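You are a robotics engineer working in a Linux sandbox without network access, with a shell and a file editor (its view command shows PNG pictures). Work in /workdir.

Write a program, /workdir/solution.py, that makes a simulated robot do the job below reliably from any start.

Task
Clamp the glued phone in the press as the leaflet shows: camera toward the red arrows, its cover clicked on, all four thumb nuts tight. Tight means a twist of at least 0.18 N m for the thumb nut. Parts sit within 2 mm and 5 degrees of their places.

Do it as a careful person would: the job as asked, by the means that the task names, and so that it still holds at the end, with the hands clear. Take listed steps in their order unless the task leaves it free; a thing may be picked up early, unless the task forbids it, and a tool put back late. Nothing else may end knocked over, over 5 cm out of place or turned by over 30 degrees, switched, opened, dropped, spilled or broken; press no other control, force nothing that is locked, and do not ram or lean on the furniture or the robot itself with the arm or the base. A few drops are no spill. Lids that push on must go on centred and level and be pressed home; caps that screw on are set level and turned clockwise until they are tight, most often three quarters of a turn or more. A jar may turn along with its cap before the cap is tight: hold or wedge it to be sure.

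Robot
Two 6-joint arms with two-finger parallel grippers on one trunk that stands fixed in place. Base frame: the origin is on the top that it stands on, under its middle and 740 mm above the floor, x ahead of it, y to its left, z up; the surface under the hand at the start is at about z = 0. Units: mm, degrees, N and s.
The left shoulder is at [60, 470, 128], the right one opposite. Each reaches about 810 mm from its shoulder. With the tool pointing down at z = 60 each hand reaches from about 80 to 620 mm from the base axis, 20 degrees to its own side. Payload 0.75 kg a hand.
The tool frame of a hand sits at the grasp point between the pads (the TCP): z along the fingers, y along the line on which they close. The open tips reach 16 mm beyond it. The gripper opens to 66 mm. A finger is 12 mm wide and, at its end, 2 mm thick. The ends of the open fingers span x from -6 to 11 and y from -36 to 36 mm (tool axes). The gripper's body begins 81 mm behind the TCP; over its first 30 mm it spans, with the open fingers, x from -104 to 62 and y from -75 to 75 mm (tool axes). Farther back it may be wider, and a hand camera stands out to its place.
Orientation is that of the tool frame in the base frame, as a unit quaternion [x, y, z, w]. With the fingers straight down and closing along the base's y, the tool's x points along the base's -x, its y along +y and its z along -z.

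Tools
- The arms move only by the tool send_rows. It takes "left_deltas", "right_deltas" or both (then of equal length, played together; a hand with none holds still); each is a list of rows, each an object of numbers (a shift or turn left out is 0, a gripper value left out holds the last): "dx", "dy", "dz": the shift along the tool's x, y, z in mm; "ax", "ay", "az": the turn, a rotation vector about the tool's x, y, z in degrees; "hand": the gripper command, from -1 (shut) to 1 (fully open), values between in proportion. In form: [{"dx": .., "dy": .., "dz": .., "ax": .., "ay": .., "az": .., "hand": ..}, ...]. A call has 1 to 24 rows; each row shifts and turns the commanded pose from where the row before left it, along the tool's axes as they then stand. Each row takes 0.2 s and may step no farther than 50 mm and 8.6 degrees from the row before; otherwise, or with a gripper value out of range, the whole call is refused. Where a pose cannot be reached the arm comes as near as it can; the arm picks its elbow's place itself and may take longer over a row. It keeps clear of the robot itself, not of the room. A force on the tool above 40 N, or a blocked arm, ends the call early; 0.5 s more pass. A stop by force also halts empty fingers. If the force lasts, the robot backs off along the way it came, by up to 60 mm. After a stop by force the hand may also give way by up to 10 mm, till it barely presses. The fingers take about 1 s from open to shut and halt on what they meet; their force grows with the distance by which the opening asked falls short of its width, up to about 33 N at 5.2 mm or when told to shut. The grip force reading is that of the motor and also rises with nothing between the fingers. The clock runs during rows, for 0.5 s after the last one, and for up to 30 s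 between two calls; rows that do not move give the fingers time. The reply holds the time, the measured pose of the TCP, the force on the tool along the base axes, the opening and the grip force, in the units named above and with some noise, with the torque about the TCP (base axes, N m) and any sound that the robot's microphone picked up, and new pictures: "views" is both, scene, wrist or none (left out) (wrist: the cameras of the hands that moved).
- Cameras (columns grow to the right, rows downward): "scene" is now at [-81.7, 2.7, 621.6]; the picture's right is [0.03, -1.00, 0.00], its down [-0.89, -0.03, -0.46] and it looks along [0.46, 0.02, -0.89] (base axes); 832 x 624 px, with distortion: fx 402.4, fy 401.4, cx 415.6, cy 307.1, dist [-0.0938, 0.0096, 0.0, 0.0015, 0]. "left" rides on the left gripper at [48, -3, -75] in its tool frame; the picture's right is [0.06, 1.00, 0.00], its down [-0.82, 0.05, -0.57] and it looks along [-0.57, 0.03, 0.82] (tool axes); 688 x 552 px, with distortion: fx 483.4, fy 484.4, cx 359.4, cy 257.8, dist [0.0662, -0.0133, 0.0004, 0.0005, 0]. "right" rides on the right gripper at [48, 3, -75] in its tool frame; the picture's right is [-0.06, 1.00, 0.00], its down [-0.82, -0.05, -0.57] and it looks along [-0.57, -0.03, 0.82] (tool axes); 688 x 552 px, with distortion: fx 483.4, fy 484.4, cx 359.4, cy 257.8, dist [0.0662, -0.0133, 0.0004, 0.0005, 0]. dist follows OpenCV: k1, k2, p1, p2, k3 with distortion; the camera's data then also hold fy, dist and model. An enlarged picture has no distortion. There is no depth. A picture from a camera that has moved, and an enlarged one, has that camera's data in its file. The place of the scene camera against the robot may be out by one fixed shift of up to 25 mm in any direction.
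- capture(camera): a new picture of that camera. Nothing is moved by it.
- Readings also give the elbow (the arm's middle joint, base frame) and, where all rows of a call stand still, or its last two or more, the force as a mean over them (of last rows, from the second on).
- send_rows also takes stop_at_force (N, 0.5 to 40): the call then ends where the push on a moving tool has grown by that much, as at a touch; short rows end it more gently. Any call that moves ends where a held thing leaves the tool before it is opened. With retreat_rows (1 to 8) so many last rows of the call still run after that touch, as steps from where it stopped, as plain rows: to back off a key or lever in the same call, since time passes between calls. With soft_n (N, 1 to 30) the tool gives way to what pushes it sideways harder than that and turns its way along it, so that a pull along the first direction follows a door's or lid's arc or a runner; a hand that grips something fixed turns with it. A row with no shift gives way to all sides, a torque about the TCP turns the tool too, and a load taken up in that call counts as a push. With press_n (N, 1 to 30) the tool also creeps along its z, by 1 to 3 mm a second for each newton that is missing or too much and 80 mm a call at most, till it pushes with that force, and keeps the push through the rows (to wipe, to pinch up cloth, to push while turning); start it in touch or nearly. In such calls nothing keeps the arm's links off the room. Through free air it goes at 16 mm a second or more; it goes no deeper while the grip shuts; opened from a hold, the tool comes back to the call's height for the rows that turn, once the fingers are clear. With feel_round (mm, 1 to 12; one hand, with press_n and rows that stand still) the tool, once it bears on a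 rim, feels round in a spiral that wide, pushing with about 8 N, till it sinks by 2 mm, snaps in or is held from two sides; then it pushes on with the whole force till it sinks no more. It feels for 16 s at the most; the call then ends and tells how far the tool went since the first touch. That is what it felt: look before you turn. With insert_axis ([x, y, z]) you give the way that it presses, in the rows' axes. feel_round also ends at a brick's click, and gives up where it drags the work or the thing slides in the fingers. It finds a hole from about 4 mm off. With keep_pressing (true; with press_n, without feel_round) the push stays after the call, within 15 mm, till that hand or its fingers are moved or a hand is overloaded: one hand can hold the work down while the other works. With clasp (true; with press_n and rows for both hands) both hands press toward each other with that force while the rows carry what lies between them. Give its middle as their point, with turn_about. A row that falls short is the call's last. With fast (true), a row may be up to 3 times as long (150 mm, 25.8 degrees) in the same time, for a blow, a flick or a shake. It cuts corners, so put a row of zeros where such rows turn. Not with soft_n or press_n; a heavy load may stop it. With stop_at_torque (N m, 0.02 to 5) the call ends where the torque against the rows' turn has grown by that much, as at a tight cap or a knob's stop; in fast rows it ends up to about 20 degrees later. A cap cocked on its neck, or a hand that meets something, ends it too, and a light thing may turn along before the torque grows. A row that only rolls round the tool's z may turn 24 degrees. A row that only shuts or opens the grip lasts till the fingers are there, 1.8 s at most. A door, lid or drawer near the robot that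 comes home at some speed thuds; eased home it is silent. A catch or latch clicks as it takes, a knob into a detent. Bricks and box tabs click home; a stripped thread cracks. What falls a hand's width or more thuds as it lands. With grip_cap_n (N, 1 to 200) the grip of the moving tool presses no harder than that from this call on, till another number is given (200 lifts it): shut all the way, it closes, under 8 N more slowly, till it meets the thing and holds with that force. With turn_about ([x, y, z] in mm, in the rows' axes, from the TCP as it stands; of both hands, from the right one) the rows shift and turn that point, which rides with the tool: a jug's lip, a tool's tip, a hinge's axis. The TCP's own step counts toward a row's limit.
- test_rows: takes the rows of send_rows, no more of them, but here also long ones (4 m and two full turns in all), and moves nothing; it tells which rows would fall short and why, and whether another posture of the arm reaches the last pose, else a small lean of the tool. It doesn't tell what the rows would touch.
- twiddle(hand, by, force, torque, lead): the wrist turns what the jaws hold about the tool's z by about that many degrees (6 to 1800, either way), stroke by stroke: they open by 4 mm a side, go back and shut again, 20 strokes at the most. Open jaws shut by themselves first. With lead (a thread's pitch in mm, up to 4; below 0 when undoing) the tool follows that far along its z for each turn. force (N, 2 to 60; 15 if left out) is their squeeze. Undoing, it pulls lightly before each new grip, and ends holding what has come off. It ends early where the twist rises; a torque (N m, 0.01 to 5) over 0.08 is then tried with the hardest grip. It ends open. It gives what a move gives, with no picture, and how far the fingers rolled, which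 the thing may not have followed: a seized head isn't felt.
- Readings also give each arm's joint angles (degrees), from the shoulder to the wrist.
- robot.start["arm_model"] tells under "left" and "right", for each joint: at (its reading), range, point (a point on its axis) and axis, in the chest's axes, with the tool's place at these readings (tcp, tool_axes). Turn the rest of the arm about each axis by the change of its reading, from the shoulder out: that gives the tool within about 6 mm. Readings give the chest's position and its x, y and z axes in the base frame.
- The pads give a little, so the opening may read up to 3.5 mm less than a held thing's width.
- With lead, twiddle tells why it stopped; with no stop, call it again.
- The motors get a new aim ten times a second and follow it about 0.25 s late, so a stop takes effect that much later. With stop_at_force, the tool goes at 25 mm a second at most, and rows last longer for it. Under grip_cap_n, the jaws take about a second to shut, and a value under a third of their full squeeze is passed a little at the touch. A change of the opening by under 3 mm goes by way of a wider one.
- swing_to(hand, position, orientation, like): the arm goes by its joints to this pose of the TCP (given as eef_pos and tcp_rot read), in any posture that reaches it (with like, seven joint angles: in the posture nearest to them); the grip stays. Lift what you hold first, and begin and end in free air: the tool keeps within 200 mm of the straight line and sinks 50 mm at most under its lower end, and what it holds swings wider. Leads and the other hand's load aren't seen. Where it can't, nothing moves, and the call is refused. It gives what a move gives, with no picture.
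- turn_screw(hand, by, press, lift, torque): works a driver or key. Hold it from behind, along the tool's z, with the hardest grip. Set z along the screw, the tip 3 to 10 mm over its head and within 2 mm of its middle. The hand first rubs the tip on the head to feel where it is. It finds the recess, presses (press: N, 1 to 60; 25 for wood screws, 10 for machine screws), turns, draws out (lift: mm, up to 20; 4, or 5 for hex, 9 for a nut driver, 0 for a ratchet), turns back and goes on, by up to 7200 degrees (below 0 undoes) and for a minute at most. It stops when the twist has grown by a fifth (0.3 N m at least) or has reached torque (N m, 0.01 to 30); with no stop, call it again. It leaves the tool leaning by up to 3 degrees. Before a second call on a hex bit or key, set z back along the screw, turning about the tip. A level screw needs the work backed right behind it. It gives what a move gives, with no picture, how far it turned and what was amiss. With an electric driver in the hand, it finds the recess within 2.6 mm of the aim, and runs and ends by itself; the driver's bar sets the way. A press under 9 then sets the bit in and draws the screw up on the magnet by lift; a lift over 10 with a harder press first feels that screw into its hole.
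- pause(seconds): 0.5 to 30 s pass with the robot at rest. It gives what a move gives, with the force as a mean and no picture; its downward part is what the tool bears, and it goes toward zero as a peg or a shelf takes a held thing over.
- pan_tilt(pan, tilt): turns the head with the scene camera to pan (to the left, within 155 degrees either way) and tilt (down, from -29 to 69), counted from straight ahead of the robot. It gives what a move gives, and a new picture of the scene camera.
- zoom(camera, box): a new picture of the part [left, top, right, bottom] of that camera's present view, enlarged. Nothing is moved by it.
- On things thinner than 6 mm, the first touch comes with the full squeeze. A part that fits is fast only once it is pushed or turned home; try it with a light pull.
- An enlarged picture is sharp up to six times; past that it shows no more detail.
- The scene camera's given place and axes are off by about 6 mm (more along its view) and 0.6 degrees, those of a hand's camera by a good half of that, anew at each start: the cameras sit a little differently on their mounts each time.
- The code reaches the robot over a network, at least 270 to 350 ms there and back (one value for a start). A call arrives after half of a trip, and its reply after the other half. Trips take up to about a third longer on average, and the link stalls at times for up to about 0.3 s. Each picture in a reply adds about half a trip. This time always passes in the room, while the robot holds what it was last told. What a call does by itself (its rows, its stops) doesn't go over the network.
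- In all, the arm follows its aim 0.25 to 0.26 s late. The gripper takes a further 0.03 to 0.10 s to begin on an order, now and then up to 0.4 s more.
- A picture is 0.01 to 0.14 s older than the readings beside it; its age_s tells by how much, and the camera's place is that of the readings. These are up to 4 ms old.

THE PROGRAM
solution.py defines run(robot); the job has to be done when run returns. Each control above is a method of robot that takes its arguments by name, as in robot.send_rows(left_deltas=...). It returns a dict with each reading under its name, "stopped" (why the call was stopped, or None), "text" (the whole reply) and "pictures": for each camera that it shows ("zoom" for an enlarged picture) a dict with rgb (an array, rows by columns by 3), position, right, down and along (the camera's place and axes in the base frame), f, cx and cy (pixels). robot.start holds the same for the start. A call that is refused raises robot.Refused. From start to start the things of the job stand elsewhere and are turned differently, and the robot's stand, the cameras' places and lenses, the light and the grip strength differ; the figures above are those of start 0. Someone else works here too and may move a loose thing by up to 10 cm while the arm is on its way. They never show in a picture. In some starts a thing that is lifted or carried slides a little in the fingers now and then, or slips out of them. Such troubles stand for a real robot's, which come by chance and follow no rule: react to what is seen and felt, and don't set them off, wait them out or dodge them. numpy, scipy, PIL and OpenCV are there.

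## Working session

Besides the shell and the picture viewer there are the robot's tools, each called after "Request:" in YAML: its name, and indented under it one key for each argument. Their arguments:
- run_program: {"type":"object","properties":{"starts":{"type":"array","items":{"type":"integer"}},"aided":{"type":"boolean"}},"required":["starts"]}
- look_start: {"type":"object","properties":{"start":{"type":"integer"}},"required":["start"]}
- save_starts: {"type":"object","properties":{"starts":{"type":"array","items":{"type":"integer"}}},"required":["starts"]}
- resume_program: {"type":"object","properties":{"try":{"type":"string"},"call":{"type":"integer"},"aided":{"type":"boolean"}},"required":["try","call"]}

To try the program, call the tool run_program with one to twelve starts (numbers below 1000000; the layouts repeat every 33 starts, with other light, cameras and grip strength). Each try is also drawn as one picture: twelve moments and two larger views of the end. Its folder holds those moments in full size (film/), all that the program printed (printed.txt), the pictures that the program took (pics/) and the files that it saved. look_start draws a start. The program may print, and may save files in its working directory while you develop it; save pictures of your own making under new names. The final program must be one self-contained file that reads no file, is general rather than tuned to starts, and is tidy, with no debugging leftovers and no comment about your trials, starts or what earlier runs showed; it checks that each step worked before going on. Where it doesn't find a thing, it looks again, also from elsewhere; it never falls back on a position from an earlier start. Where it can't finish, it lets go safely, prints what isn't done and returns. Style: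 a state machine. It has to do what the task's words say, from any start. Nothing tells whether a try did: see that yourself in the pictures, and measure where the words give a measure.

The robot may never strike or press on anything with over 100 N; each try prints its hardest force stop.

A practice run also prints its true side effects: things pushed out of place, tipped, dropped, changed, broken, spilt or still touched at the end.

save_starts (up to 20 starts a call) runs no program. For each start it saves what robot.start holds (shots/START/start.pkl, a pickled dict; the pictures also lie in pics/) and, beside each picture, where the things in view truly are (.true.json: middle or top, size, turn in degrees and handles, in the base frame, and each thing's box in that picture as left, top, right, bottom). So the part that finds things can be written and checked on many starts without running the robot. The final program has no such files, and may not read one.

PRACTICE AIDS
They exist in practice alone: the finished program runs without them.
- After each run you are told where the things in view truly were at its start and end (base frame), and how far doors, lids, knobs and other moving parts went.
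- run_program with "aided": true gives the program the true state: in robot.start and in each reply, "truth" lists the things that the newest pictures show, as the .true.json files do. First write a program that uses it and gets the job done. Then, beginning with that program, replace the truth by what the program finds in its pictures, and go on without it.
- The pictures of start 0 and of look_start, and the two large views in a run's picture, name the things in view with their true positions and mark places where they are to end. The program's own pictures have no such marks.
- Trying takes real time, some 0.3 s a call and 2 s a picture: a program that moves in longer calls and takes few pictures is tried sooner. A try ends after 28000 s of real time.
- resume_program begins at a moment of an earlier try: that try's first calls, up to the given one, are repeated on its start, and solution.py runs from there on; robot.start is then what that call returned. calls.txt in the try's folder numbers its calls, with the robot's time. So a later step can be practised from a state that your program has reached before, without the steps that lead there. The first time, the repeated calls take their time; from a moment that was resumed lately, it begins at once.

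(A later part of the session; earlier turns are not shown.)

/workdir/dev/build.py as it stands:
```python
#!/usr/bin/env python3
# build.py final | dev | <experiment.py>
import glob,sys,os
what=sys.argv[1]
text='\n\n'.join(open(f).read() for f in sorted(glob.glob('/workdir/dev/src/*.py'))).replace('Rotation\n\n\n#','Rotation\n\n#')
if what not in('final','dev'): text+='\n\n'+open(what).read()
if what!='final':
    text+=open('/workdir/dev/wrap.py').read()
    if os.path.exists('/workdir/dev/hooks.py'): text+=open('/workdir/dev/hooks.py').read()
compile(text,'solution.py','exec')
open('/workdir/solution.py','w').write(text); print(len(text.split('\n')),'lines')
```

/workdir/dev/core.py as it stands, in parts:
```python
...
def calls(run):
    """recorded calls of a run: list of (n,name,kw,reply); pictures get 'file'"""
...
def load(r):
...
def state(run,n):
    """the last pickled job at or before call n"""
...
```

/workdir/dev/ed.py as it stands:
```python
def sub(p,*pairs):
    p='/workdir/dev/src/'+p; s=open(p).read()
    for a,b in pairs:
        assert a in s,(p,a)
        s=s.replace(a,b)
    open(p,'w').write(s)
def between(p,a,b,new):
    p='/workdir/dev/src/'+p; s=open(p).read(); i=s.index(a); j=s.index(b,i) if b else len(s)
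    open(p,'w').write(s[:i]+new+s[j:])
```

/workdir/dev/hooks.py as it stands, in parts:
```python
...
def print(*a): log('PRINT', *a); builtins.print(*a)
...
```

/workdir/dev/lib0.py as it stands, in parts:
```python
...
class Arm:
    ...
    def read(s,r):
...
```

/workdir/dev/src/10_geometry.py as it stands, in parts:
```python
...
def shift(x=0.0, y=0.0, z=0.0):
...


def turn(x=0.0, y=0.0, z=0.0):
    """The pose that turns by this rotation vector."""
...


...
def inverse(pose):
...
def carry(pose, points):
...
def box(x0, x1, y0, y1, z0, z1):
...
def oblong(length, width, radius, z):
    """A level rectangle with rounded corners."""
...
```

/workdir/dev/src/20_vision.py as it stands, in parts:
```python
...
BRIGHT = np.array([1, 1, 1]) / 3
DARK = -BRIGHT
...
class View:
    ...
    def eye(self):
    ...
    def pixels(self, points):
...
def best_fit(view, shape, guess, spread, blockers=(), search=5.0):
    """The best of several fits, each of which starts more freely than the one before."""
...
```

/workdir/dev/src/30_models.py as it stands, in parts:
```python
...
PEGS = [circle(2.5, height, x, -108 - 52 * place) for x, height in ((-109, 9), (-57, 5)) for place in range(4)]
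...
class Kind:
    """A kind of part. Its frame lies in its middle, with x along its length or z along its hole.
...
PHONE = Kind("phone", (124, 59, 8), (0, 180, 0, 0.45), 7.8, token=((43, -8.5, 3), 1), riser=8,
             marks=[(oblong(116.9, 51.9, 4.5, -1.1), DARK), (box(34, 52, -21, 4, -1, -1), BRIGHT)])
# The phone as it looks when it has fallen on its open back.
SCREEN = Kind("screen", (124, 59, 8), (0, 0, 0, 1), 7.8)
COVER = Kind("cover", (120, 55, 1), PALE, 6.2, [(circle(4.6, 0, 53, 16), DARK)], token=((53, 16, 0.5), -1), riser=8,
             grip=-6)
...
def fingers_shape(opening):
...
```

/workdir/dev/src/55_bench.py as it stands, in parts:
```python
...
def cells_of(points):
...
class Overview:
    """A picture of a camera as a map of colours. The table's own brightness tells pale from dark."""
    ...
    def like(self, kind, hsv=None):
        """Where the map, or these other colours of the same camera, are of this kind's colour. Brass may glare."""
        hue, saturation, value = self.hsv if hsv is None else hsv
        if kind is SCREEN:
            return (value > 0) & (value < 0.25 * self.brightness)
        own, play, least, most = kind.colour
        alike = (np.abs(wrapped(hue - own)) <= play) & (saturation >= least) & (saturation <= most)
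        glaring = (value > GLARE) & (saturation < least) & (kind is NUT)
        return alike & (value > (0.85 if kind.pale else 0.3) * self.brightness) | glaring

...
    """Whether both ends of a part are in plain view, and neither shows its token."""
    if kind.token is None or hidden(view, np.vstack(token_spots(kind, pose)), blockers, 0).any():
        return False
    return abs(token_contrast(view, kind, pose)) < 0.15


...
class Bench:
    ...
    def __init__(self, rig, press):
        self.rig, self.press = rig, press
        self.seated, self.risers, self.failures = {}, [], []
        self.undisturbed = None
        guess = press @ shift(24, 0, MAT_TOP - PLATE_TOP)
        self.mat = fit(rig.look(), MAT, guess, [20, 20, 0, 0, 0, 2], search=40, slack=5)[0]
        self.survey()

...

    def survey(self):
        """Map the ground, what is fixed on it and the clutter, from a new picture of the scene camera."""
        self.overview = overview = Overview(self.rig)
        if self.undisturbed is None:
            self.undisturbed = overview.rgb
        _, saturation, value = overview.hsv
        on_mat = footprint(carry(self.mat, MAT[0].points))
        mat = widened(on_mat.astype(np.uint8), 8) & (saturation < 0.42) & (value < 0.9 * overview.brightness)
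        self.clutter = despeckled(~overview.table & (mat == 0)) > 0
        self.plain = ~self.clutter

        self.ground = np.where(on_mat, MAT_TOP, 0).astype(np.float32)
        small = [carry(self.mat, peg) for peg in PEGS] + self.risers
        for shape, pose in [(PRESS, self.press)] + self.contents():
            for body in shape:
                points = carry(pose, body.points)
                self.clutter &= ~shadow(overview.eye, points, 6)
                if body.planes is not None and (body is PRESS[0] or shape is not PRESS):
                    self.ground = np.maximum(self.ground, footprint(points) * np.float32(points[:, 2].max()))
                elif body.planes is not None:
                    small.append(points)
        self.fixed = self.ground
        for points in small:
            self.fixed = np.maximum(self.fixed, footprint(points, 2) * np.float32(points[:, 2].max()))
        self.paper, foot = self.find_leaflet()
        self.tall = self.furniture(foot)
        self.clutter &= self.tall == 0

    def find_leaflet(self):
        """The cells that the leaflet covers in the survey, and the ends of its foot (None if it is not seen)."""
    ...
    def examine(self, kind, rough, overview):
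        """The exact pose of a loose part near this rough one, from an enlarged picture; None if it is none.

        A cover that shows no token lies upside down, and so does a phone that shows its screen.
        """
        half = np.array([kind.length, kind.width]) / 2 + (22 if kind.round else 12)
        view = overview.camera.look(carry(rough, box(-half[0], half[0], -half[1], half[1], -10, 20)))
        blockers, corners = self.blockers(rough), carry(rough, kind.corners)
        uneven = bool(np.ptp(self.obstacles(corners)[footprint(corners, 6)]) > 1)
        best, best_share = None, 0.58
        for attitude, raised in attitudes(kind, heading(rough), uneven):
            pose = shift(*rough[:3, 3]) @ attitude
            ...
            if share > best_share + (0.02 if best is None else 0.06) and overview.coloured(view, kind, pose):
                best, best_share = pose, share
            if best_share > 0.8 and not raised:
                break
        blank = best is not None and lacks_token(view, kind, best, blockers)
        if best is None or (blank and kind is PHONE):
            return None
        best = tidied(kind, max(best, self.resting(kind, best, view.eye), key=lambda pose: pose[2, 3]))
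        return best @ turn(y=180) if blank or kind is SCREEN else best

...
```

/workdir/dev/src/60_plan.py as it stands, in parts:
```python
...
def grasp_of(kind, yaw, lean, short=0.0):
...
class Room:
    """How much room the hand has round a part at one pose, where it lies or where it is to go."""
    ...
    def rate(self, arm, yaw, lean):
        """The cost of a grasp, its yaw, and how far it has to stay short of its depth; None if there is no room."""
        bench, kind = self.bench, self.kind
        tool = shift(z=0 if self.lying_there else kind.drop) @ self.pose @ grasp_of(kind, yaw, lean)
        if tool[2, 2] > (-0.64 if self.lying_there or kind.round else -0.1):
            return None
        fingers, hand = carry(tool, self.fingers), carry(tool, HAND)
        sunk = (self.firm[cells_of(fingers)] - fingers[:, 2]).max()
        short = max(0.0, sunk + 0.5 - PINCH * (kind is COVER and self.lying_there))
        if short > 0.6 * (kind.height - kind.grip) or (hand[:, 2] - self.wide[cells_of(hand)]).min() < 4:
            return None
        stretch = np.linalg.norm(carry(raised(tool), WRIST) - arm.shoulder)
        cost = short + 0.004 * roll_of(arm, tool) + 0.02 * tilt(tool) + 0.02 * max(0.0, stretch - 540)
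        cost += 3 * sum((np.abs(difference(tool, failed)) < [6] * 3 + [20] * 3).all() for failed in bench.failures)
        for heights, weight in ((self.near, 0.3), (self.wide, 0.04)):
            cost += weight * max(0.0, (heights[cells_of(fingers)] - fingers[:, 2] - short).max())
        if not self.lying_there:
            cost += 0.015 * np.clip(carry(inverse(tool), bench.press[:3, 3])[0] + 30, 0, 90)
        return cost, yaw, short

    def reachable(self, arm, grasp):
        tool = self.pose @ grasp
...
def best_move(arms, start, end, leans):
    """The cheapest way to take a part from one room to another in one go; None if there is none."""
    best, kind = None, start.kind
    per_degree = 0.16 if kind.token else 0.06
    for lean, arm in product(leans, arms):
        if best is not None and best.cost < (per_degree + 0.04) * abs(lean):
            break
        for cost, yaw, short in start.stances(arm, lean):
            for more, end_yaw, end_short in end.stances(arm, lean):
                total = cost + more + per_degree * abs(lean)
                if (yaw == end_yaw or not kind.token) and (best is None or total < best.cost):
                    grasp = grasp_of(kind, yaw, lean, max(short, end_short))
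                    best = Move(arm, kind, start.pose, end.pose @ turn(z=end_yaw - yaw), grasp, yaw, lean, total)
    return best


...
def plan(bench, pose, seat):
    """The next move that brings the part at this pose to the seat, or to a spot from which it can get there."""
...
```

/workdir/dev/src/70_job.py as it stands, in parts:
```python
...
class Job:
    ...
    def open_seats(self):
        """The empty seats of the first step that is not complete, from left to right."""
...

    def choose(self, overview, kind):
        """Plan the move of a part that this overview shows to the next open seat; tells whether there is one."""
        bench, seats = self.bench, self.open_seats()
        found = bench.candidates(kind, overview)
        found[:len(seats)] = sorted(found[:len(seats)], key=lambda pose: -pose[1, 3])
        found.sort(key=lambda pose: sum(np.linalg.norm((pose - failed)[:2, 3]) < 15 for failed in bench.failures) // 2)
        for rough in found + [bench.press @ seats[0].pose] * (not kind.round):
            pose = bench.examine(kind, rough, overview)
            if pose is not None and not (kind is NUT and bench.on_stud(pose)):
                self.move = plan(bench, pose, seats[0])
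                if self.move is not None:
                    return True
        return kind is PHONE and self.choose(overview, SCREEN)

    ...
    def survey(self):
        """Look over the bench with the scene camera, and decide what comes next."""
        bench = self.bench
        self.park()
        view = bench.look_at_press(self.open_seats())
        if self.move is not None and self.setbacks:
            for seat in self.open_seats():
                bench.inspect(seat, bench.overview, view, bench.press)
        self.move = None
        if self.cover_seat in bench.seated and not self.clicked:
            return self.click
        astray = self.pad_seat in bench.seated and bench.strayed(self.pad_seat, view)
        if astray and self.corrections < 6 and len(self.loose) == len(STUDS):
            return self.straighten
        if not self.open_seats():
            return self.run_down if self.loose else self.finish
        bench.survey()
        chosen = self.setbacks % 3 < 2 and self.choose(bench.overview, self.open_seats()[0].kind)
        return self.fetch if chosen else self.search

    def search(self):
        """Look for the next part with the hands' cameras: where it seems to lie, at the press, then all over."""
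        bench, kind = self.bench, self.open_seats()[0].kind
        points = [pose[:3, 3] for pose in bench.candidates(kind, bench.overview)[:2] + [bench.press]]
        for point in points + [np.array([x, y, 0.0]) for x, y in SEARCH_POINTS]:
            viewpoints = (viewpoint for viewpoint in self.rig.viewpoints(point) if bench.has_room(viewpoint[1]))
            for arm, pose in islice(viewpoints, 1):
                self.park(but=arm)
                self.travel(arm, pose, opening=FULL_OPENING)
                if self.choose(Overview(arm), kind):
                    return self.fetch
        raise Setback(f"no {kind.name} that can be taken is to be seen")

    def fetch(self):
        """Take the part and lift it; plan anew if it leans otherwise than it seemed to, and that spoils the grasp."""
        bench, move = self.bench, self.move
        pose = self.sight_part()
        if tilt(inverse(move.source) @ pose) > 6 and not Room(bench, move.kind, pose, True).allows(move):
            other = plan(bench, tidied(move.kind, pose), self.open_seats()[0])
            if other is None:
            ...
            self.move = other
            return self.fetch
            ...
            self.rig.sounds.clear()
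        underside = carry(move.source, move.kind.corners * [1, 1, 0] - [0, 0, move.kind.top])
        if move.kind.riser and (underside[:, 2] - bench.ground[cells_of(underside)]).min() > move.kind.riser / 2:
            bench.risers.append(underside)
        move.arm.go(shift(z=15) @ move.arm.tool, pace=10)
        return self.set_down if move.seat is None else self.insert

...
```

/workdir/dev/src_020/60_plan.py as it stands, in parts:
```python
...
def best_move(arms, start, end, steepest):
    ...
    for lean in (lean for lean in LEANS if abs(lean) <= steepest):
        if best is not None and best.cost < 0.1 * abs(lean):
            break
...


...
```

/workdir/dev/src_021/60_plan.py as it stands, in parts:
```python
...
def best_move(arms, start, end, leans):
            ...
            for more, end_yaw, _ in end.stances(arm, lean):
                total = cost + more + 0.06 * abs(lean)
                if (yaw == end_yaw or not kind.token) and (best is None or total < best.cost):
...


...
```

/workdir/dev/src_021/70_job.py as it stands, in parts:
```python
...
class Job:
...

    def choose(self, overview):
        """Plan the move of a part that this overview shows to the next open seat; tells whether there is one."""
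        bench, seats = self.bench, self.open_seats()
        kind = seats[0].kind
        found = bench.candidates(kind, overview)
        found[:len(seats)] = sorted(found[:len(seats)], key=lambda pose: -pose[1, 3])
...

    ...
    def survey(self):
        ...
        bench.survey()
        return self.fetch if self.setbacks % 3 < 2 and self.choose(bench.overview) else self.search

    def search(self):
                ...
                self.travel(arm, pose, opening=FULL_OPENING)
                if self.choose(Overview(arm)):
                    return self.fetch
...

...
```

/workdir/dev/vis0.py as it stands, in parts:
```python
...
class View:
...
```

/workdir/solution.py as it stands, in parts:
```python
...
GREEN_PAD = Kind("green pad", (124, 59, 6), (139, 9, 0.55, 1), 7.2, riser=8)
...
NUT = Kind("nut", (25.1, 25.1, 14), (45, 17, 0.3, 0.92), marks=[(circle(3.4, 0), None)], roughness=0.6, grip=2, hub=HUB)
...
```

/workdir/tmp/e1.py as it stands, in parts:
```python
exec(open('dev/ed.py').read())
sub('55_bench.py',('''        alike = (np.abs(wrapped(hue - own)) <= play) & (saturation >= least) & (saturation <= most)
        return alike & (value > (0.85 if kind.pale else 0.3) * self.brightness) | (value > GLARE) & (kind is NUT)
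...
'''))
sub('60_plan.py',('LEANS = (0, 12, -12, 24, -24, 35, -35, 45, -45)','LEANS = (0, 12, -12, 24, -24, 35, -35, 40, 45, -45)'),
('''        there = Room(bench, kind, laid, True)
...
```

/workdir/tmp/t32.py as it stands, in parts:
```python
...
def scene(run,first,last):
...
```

```bash
cd /workdir && cat > tmp/t58.py <<'E'
exec(open('dev/core.py').read())
for run,n,P in (('030_start163',76,shift(409.06,117.65,17.67)),('029_start23',80,shift(411.63,166.51,17.43))):
    job=state(run,n); b=job.bench; arm=job.rig.arms[0]; print(run,b.find_leaflet()[1])
    for room in (Room(b,PHONE,P,True),Room(b,PHONE,b.press@job.steps[1][0].pose,False)):
        for lean in (0,12,-12):
            print('  ',lean,[(room.rate(arm,y,lean) and np.round(room.rate(arm,y,lean),2).tolist(),room.reachable(arm,grasp_of(PHONE,y,lean))) for y in (0,180)])
cases=pickle.load(open('tmp/phone_cases.pkl','rb'))
base=[(oblong(116.9, 51.9, 4.5, -1.1), DARK), (box(34, 52, -21, 4, -1, -1), BRIGHT)]
bead=[(oblong(119.8,54.8,6,-1.1),BRIGHT)]; blue=[(box(31,56,-24,24,-1.6,-1.6),np.array([-1,0,1.]))]; strip=[(box(-57,-47,-22,22,-1.4,-1.4),BRIGHT)]
for name,marks in (('base',base),('bead',base+bead),('blue+strip',base+blue+strip),('all',base+bead+blue+strip)):
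    K=Kind("phone",(124,59,8),(0,180,0,.45),7.8,marks=marks); print(name)
    for run,n,g,p,mount,op,h in cases:
        if g[0]==0 and not(run in('030_start163','030_start133','025_start3')): continue
        v=View(p,mount); F=[(fingers_shape(op),np.eye(4))]; out=[]
        for dx in (-4,-2,0,2,4):
            q,s=best_fit(v,K.shape,h@shift(dx),[3,.7,2,1,2,1.5],F); out.append(f'{(inverse(h)@q)[0,3]:5.1f}:{s:.2f}')
        print('  ',run,n,g,*out)
E
python3 tmp/t58.py
```

```text
030_start163 [array([ 498.00, -220.00]), array([520.00, 198.00])]
   0 [([0.18, 0.0, 0.0], True), ([0.54, 180.0, 0.0], True)]
   12 [([0.91, 0.0, 0.0], True), ([0.78, 180.0, 0.0], True)]
   -12 [([0.42, 0.0, 0.0], True), ([1.19, 180.0, 0.0], True)]
   0 [([1.73, 0.0, 0.0], False), ([1.89, 180.0, 0.0], True)]
   12 [([2.69, 0.0, 0.0], False), ([2.09, 180.0, 0.0], True)]
   -12 [([1.6, 0.0, 0.0], True), ([2.54, 180.0, 0.0], False)]
029_start23 [array([ 508.00, -188.00]), array([502.00, 230.00])]
   0 [([3.95, 0.0, 0.0], True), ([4.34, 180.0, 0.0], True)]
   12 [(None, True), ([4.82, 180.0, 0.0], True)]
   -12 [([4.38, 0.0, 0.0], True), ([1.57, 180.0, 0.0], True)]
   0 [([0.92, 0.0, 0.0], True), ([1.1, 180.0, 0.0], True)]
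   12 [([1.92, 0.0, 0.0], True), ([1.55, 180.0, 0.0], True)]
   -12 [([1.32, 0.0, 0.0], True), ([1.79, 180.0, 0.0], True)]
base
   025_start3 84 (0, 0)  -0.0:0.97  -0.0:0.97  -0.0:0.97  -0.0:0.97  -0.0:0.97
   025_start3 87 (0, 0)   0.0:0.99   0.0:0.99   0.0:0.99   0.0:0.99   0.0:0.99
   029_start23 84 (180, -12)  -3.5:0.93  -0.2:0.88  -0.2:0.89   1.0:0.90   1.0:0.88
   029_start23 89 (180, -12)  -4.6:0.95  -1.1:0.87  -0.1:0.85   0.1:0.87   0.3:0.90
   030_start133 83 (0, 0)  -3.3:0.83  -0.0:0.94  -0.0:0.94  -0.0:0.94  -0.0:0.94
   030_start133 86 (0, 0)  -0.0:0.99  -0.0:0.98  -0.0:0.98  -0.0:0.98  -0.0:0.98
   030_start163 90 (180, 0)  -1.5:0.84  -1.5:0.84   0.0:0.82   2.2:0.82   3.4:0.78
   030_start163 99 (180, 0)  -3.5:0.92  -3.5:0.92   0.0:0.84   1.4:0.83   3.1:0.86
   030_start163 160 (0, -12)  -3.3:0.89  -0.0:0.94  -0.0:0.94  -0.0:0.94  -0.0:0.93
   030_start163 167 (0, -12)  -3.3:0.91   0.0:0.95   0.0:0.95   0.0:0.95   0.0:0.95
bead
   025_start3 84 (0, 0)  -0.0:0.97  -0.0:0.97  -0.0:0.97  -0.0:0.97  -0.0:0.97
   025_start3 87 (0, 0)  -3.3:0.91  -3.3:0.91   0.0:0.99   0.0:0.99   0.0:0.99
   029_start23 84 (180, -12)  -3.5:0.95  -0.1:0.91  -0.1:0.91   1.1:0.92   1.0:0.91
   029_start23 89 (180, -12)  -4.5:0.96  -1.1:0.89   0.2:0.89   0.2:0.90   0.3:0.91
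   030_start133 83 (0, 0)  -0.0:0.95  -0.0:0.95  -0.0:0.95  -0.0:0.95  -0.0:0.95
   030_start133 86 (0, 0)  -3.3:0.91  -3.3:0.91  -0.0:0.99  -0.0:0.99  -0.0:0.99
   030_start163 90 (180, 0)  -1.5:0.87  -1.5:0.87  -0.0:0.86   2.1:0.85   3.4:0.83
   030_start163 99 (180, 0)  -3.5:0.94  -3.5:0.94  -0.1:0.88   1.3:0.84   3.0:0.85
   030_start163 160 (0, -12)  -3.3:0.91   0.0:0.95   0.0:0.95   0.0:0.95   0.0:0.95
   030_start163 167 (0, -12)  -3.3:0.92   0.0:0.95   0.0:0.95   0.0:0.95   0.0:0.95
blue+strip
   025_start3 84 (0, 0)  -0.0:0.97  -0.0:0.97  -0.0:0.97  -0.0:0.97  -0.0:0.97
   025_start3 87 (0, 0)   0.0:0.99   0.0:0.99   0.0:0.99   0.0:0.99   0.0:0.99
   029_start23 84 (180, -12)  -3.5:0.86  -3.0:0.74   0.1:0.77   1.6:0.80   3.4:0.84
   029_start23 89 (180, -12)  -4.6:0.88  -1.1:0.75   0.1:0.77   1.3:0.85   2.5:0.87
   030_start133 83 (0, 0)  -3.3:0.83  -0.0:0.94  -0.0:0.94  -0.0:0.94  -0.0:0.94
   030_start133 86 (0, 0)  -0.0:0.99  -0.0:0.98  -0.0:0.98  -0.0:0.98  -0.0:0.98
   030_start163 90 (180, 0)  -1.5:0.84  -1.5:0.84   0.4:0.75   2.4:0.78   3.4:0.78
   030_start163 99 (180, 0)  -3.5:0.89  -3.5:0.89   0.3:0.83   1.4:0.83   3.1:0.86
   030_start163 160 (0, -12)  -3.3:0.89  -0.0:0.94  -0.0:0.94  -0.0:0.94  -0.0:0.93
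   030_start163 167 (0, -12)  -3.3:0.91   0.0:0.95   0.0:0.95   0.0:0.95   0.0:0.95
all
   025_start3 84 (0, 0)  -0.0:0.97  -0.0:0.97  -0.0:0.97  -0.0:0.97  -0.0:0.97
   025_start3 87 (0, 0)  -3.3:0.91  -3.3:0.91   0.0:0.99   0.0:0.99   0.0:0.99
   029_start23 84 (180, -12)  -3.5:0.88  -2.7:0.78   0.1:0.81   1.6:0.84   3.3:0.87
   029_start23 89 (180, -12)  -4.6:0.89  -1.1:0.79   0.2:0.81   1.3:0.87   2.6:0.90
   030_start133 83 (0, 0)  -0.0:0.95  -0.0:0.95  -0.0:0.95  -0.0:0.95  -0.0:0.95
   030_start133 86 (0, 0)  -3.3:0.91  -3.3:0.91  -0.0:0.99  -0.0:0.99  -0.0:0.99
   030_start163 90 (180, 0)  -1.5:0.86  -1.5:0.86  -1.5:0.85   2.3:0.83   3.4:0.83
   030_start163 99 (180, 0)  -3.5:0.91  -3.5:0.91   0.2:0.85   1.3:0.84   3.0:0.85
   030_start163 160 (0, -12)  -3.3:0.91   0.0:0.95   0.0:0.95   0.0:0.95   0.0:0.95
   030_start163 167 (0, -12)  -3.3:0.92   0.0:0.95   0.0:0.95   0.0:0.95   0.0:0.95
```

```bash
cd /workdir && rm tmp/phone_cases.pkl; sed -n 108,121p runs/030_start13/calls.txt; cat > tmp/t59.py <<'E'
exec(open('dev/core.py').read())
job=state('030_start13',100); b=job.bench
for e in calls('runs/030_start13'):
    if 108<=e[0]<=119 and e[1]=='zoom': print(e[0],e[2]['box'])
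P=shift(107.5,160,4)@turn(z=31)
print(job.rig.scene.pixels(P[:3,3]))
for yaw in (0,180):
    m=plan(b,P@turn(z=yaw)@turn(y=180),job.steps[1][0]); print(m and (m.arm.side,m.lean,m.target[:3,3]))
E
python3 tmp/t59.py
```

```text
108 197.1 s capture
109 197.9 s zoom
110 199.1 s zoom
111 200.5 s zoom
112 202.0 s zoom
113 203.5 s zoom
114 204.8 s zoom
115 206.2 s zoom
116 207.8 s zoom
117 209.3 s zoom
118 211.1 s zoom
119 211.8 s zoom
120 216.0 s send_rows
121 216.3 s capture
109 [546, 125, 685, 229]
110 [83, 242, 221, 346]
111 [221, 330, 376, 446]
112 [453, 271, 592, 375]
113 [172, 153, 311, 257]
114 [463, 166, 602, 270]
115 [341, 390, 480, 494]
116 [551, 195, 690, 299]
117 [296, 212, 435, 316]
118 [229, 331, 384, 447]
119 [296, 212, 435, 316]
[307.25 388.41]
('left', -156, array([154.07, 185.44,  61.13]))
('left', -156, array([154.07, 185.44,  61.13]))
```

```bash
cd /workdir && cat > tmp/ed1.py <<'E'
exec(open('dev/ed.py').read())
sub('30_models.py',
 ('''# The phone as it looks when it has fallen on its open back.
SCREEN = Kind("screen", (124, 59, 8), (0, 0, 0, 1), 7.8)
''',''))
sub('55_bench.py',
 ('''        if kind is SCREEN:
            return (value > 0) & (value < 0.25 * self.brightness)
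''',''),
 (' if blank or kind is SCREEN else best',' if blank else best'),
 ('A cover that shows no token lies upside down, and so does a phone that shows its screen.','A phone has to show its token; a cover that shows none lies upside down.'))
sub('60_plan.py',
 ('''    per_degree = 0.16 if kind.token else 0.06
''',''),
 ('best.cost < (per_degree + 0.04) * abs(lean)','best.cost < 0.1 * abs(lean)'),
 ('cost + more + per_degree * abs(lean)','cost + more + 0.06 * abs(lean)'),
 ('''        if not self.lying_there:
            cost += 0.015 * np.clip(carry(inverse(tool), bench.press[:3, 3])[0] + 30, 0, 90)
''','''        if not self.lying_there:
            # The hand's camera should face the press, and that end of the phone which bears its token.
            cost += 0.015 * np.clip(carry(inverse(tool), bench.press[:3, 3])[0] + 30, 0, 90)
            cost += 5 * (kind is PHONE and yaw != 0)
'''))
sub('70_job.py',
 ('''    def choose(self, overview, kind):
        """Plan the move of a part that this overview shows to the next open seat; tells whether there is one."""
        bench, seats = self.bench, self.open_seats()
''','''    def choose(self, overview):
        """Plan the move of a part that this overview shows to the next open seat; tells whether there is one."""
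        bench, seats = self.bench, self.open_seats()
        kind = seats[0].kind
'''),
 ('        return kind is PHONE and self.choose(overview, SCREEN)','        return False'),
 ('''        chosen = self.setbacks % 3 < 2 and self.choose(bench.overview, self.open_seats()[0].kind)
        return self.fetch if chosen else self.search
''','''        return self.fetch if self.setbacks % 3 < 2 and self.choose(bench.overview) else self.search
'''),
 ('self.choose(Overview(arm), kind)','self.choose(Overview(arm))'),
 ('''        underside = carry(move.source, move.kind.corners * [1, 1, 0] - [0, 0, move.kind.top])
        if move.kind.riser and (underside[:, 2] - bench.ground[cells_of(underside)]).min() > move.kind.riser / 2:
            bench.risers.append(underside)
''','''        bench.note_riser(move.kind, move.source)
'''))
sub('55_bench.py',
 ('self.seated, self.risers, self.failures = {}, [], []','self.seated, self.risers, self.failures = {}, {}, []'),
 ('''        small = [carry(self.mat, peg) for peg in PEGS] + self.risers
''','''        small = sum(self.risers.values(), [carry(self.mat, peg) for peg in PEGS])
'''),
 ('''    def survey(self):
        """Map the ground''','''    def note_riser(self, kind, pose):
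        """Remember the block, hard to see on the mat, on which a part lies when it is first taken."""
        underside = carry(pose, kind.corners * [1, 1, 0] - [0, 0, kind.top])
        gaps = underside[:, 2] - np.median(self.ground[cells_of(underside)])
        self.risers.setdefault(kind, [underside] if np.abs(gaps - kind.riser).max() < 0.6 * kind.riser else [])

    def survey(self):
        """Map the ground'''))
E
python3 tmp/ed1.py; diff -r dev/src_029 dev/src; grep -h "== fetch \(phone\|cover\|green\)" runs/030_*/log.txt | grep -v relay | sed 's/.*fetch//' | cut -c1-60 | head -40
```

```text
diff -r dev/src_029/55_bench.py dev/src/55_bench.py
145c145
< def face_down(view, kind, pose, blockers):
---
> def lacks_token(view, kind, pose, blockers):
169c169
<         self.seated, self.risers, self.failures = {}, [], []
---
>         self.seated, self.risers, self.failures = {}, {}, []
187a188,193
>     def note_riser(self, kind, pose):
>         """Remember the block, hard to see on the mat, on which a part lies when it is first taken."""
>         underside = carry(pose, kind.corners * [1, 1, 0] - [0, 0, kind.top])
>         gaps = underside[:, 2] - np.median(self.ground[cells_of(underside)])
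>         self.risers.setdefault(kind, [underside] if np.abs(gaps - kind.riser).max() < 0.6 * kind.riser else [])
> 
200c206
<         small = [carry(self.mat, peg) for peg in PEGS] + self.risers
---
>         small = sum(self.risers.values(), [carry(self.mat, peg) for peg in PEGS])
306c312,315
<         """The exact pose of a loose part near this rough one, from an enlarged picture; None if it is none."""
---
>         """The exact pose of a loose part near this rough one, from an enlarged picture; None if it is none.
> 
>         A phone has to show its token; a cover that shows none lies upside down.
>         """
328c337,338
<         if best is None:
---
>         blank = best is not None and lacks_token(view, kind, best, blockers)
>         if best is None or (blank and kind is PHONE):
330,332c340,341
<         if face_down(view, kind, best, blockers):
<             best = best @ turn(y=180)
<         return tidied(kind, max(best, self.resting(kind, best, view.eye), key=lambda pose: pose[2, 3]))
---
>         best = tidied(kind, max(best, self.resting(kind, best, view.eye), key=lambda pose: pose[2, 3]))
>         return best @ turn(y=180) if blank else best
diff -r dev/src_029/60_plan.py dev/src/60_plan.py
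23c23
<     """The tool's pose in a part's frame. With a lean of 90 or more it holds a round part that has fallen over."""
---
>     """The tool's pose in a part's frame. With a lean of 90 or more it holds a part that has fallen over."""
91a92
>             # The hand's camera should face the press, and that end of the phone which bears its token.
92a94
>             cost += 5 * (kind is PHONE and yaw != 0)
128,131c130,137
< def free_spots(bench, kind, near):
<     """Poses at which a part can be put down on clear, level ground, the nearest first."""
<     heights = bench.obstacles()
<     taken = (heights > bench.ground) | (bench.ground > MAT_TOP) | ~bench.plain
---
> def free_spots(bench, kind, source, near):
>     """Poses at which a part can be put down on clear, level ground, the nearest first.
> 
>     One that lies upside down at the source may be turned over where it is.
>     """
>     own = carry(source, kind.corners)
>     left_free = shadow(bench.overview.eye, own, 6) & (source[2, 2] < 0)
>     taken = (bench.obstacles(own) > bench.ground) | (bench.ground > MAT_TOP) | ~(bench.plain | left_free)
161c167
<     spots = list(islice(free_spots(bench, kind, BETWEEN_ARMS), 48))
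---
>     spots = list(islice(free_spots(bench, kind, pose, BETWEEN_ARMS), 48))
212c218
<         for spot in islice(free_spots(bench, move.kind, move.source[:2, 3]), 12):
---
>         for spot in islice(free_spots(bench, move.kind, move.source, move.source[:2, 3]), 12):
diff -r dev/src_029/70_job.py dev/src/70_job.py
353,355c353
<         underside = carry(move.source, move.kind.corners * [1, 1, 0] - [0, 0, move.kind.top])
<         if move.kind.riser and (underside[:, 2] - bench.ground[cells_of(underside)]).min() > move.kind.riser / 2:
<             bench.risers.append(underside)
---
>         bench.note_riser(move.kind, move.source)
 green pad left from [266.00 219.11  15.61] t0 to [312.74  7
 green pad left from [260.19 169.47  15.10] t0 to [308.17  2
 phone left from [403.56 171.31  17.24] t0 to [308.17  28.13
 cover left from [257.61 271.58  14.95] t0 to [308.23  28.11
 green pad left from [265.22 163.13  15.53] t0 to [311.07  2
 phone left from [408.82 162.71  17.33] t0 to [311.04  20.90
 cover left from [264.34 265.35  15.46] t0 to [311.06  20.89
 green pad left from [262.82 117.33  15.15] t0 to [308.76 -2
 green pad left from [285.25  53.46  50.26] t37 to [308.76 -
 green pad left from [273.09 170.46  15.24] t0 to [319.21  2
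 phone left from [416.71 170.17  17.18] t0 to [319.23  28.39
 cover left from [272.28 272.79  14.80] t0 to [319.26  28.38
 green pad left from [260.50 164.70  15.48] t0 to [305.86  2
 phone left from [404.04 163.63  17.57] t0 to [305.85  22.27
 cover left from [260.13 267.09  15.16] t0 to [305.87  22.26
 green pad left from [260.72 167.19  15.15] t0 to [306.49  2
 phone left from [404.06 166.78  17.38] t0 to [306.48  24.93
 cover left from [259.66 269.37  15.08] t0 to [306.55  24.89
 green pad left from [258.73 166.03  15.62] t0 to [305.61  2
 phone left from [402.62 166.28  17.41] t0 to [305.60  24.06
 cover left from [257.52 268.43  15.20] t0 to [305.66  24.06
 green pad left from [265.68 219.21  15.36] t0 to [312.52  7
 phone left from [409.17 219.67  17.29] t0 to [312.52  77.08
 cover left from [263.98 321.38  15.09] t0 to [312.52  77.10
 green pad left from [265.60 167.90  15.33] t0 to [311.59  2
 phone left from [409.37 167.68  17.13] t0 to [311.58  25.74
 cover left from [264.69 270.15  15.02] t0 to [311.67  25.69
 green pad left from [265.38 118.67  15.61] t0 to [310.86 -2
 phone left from [409.06 117.65  17.67] t0 to [310.89 -23.66
 phone left from [410.23 117.48  17.71] t0 to [310.72 -23.64
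 cover left from [264.97 220.96  15.33] t0 to [310.79 -23.69
 green pad left from [260.42 169.25  15.21] t0 to [308.01  2
 phone left from [403.63 170.70  17.61] t0 to [308.04  27.72
 cover left from [258.01 271.47  15.04] t0 to [308.05  27.70
```

```bash
cd /workdir && cat > tmp/t60.py <<'E'
exec(open('dev/core.py').read())
for run,n,P in (('030_start163',76,shift(409.06,117.65,17.67)),('029_start23',80,shift(411.63,166.51,17.43))):
    job=state(run,n); b=job.bench; b.risers={}; ov=b.overview; Overview=lambda rig: ov
    b.note_riser(GREEN_PAD,shift(265,P[1,3],15.3)); b.note_riser(GREEN_PAD,shift(285,53,50)@turn(x=37)); b.note_riser(NUT,shift(100,0,7)); b.survey()
    m=plan(b,P,job.steps[1][0]); print({k.name:len(v) for k,v in b.risers.items()},b.fixed[cells_of([265,P[1,3]])],m.yaw,m.lean,m.cost)
E
python3 tmp/t60.py; python3 dev/build.py final; awk 'length>120' solution.py | wc -l; grep -n -i "truth\|debug\|trial\|open(\|pickle\|log(" solution.py; cp solution.py dev/solution_031.py; cp -r dev/src dev/src_031
```

```text
{'green pad': 1, 'nut': 0} 12.3 0 -12 2.7420528754853954
2041 lines
0
325:    for reach in [*np.geomspace(reach, 3, 2 + int(np.log(reach / 3) / 0.5)), 3]:
1021:    pale = np.log(top.min(-1) + 20)
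Traceback (most recent call last):
  File "/workdir/tmp/t60.py", line 3, in <module>
    job=state(run,n); b=job.bench; b.risers={}; ov=b.overview; Overview=lambda rig: ov
  File "<string>", line 99, in state
_pickle.UnpicklingError: NEWOBJ class argument must be a type, not function
```

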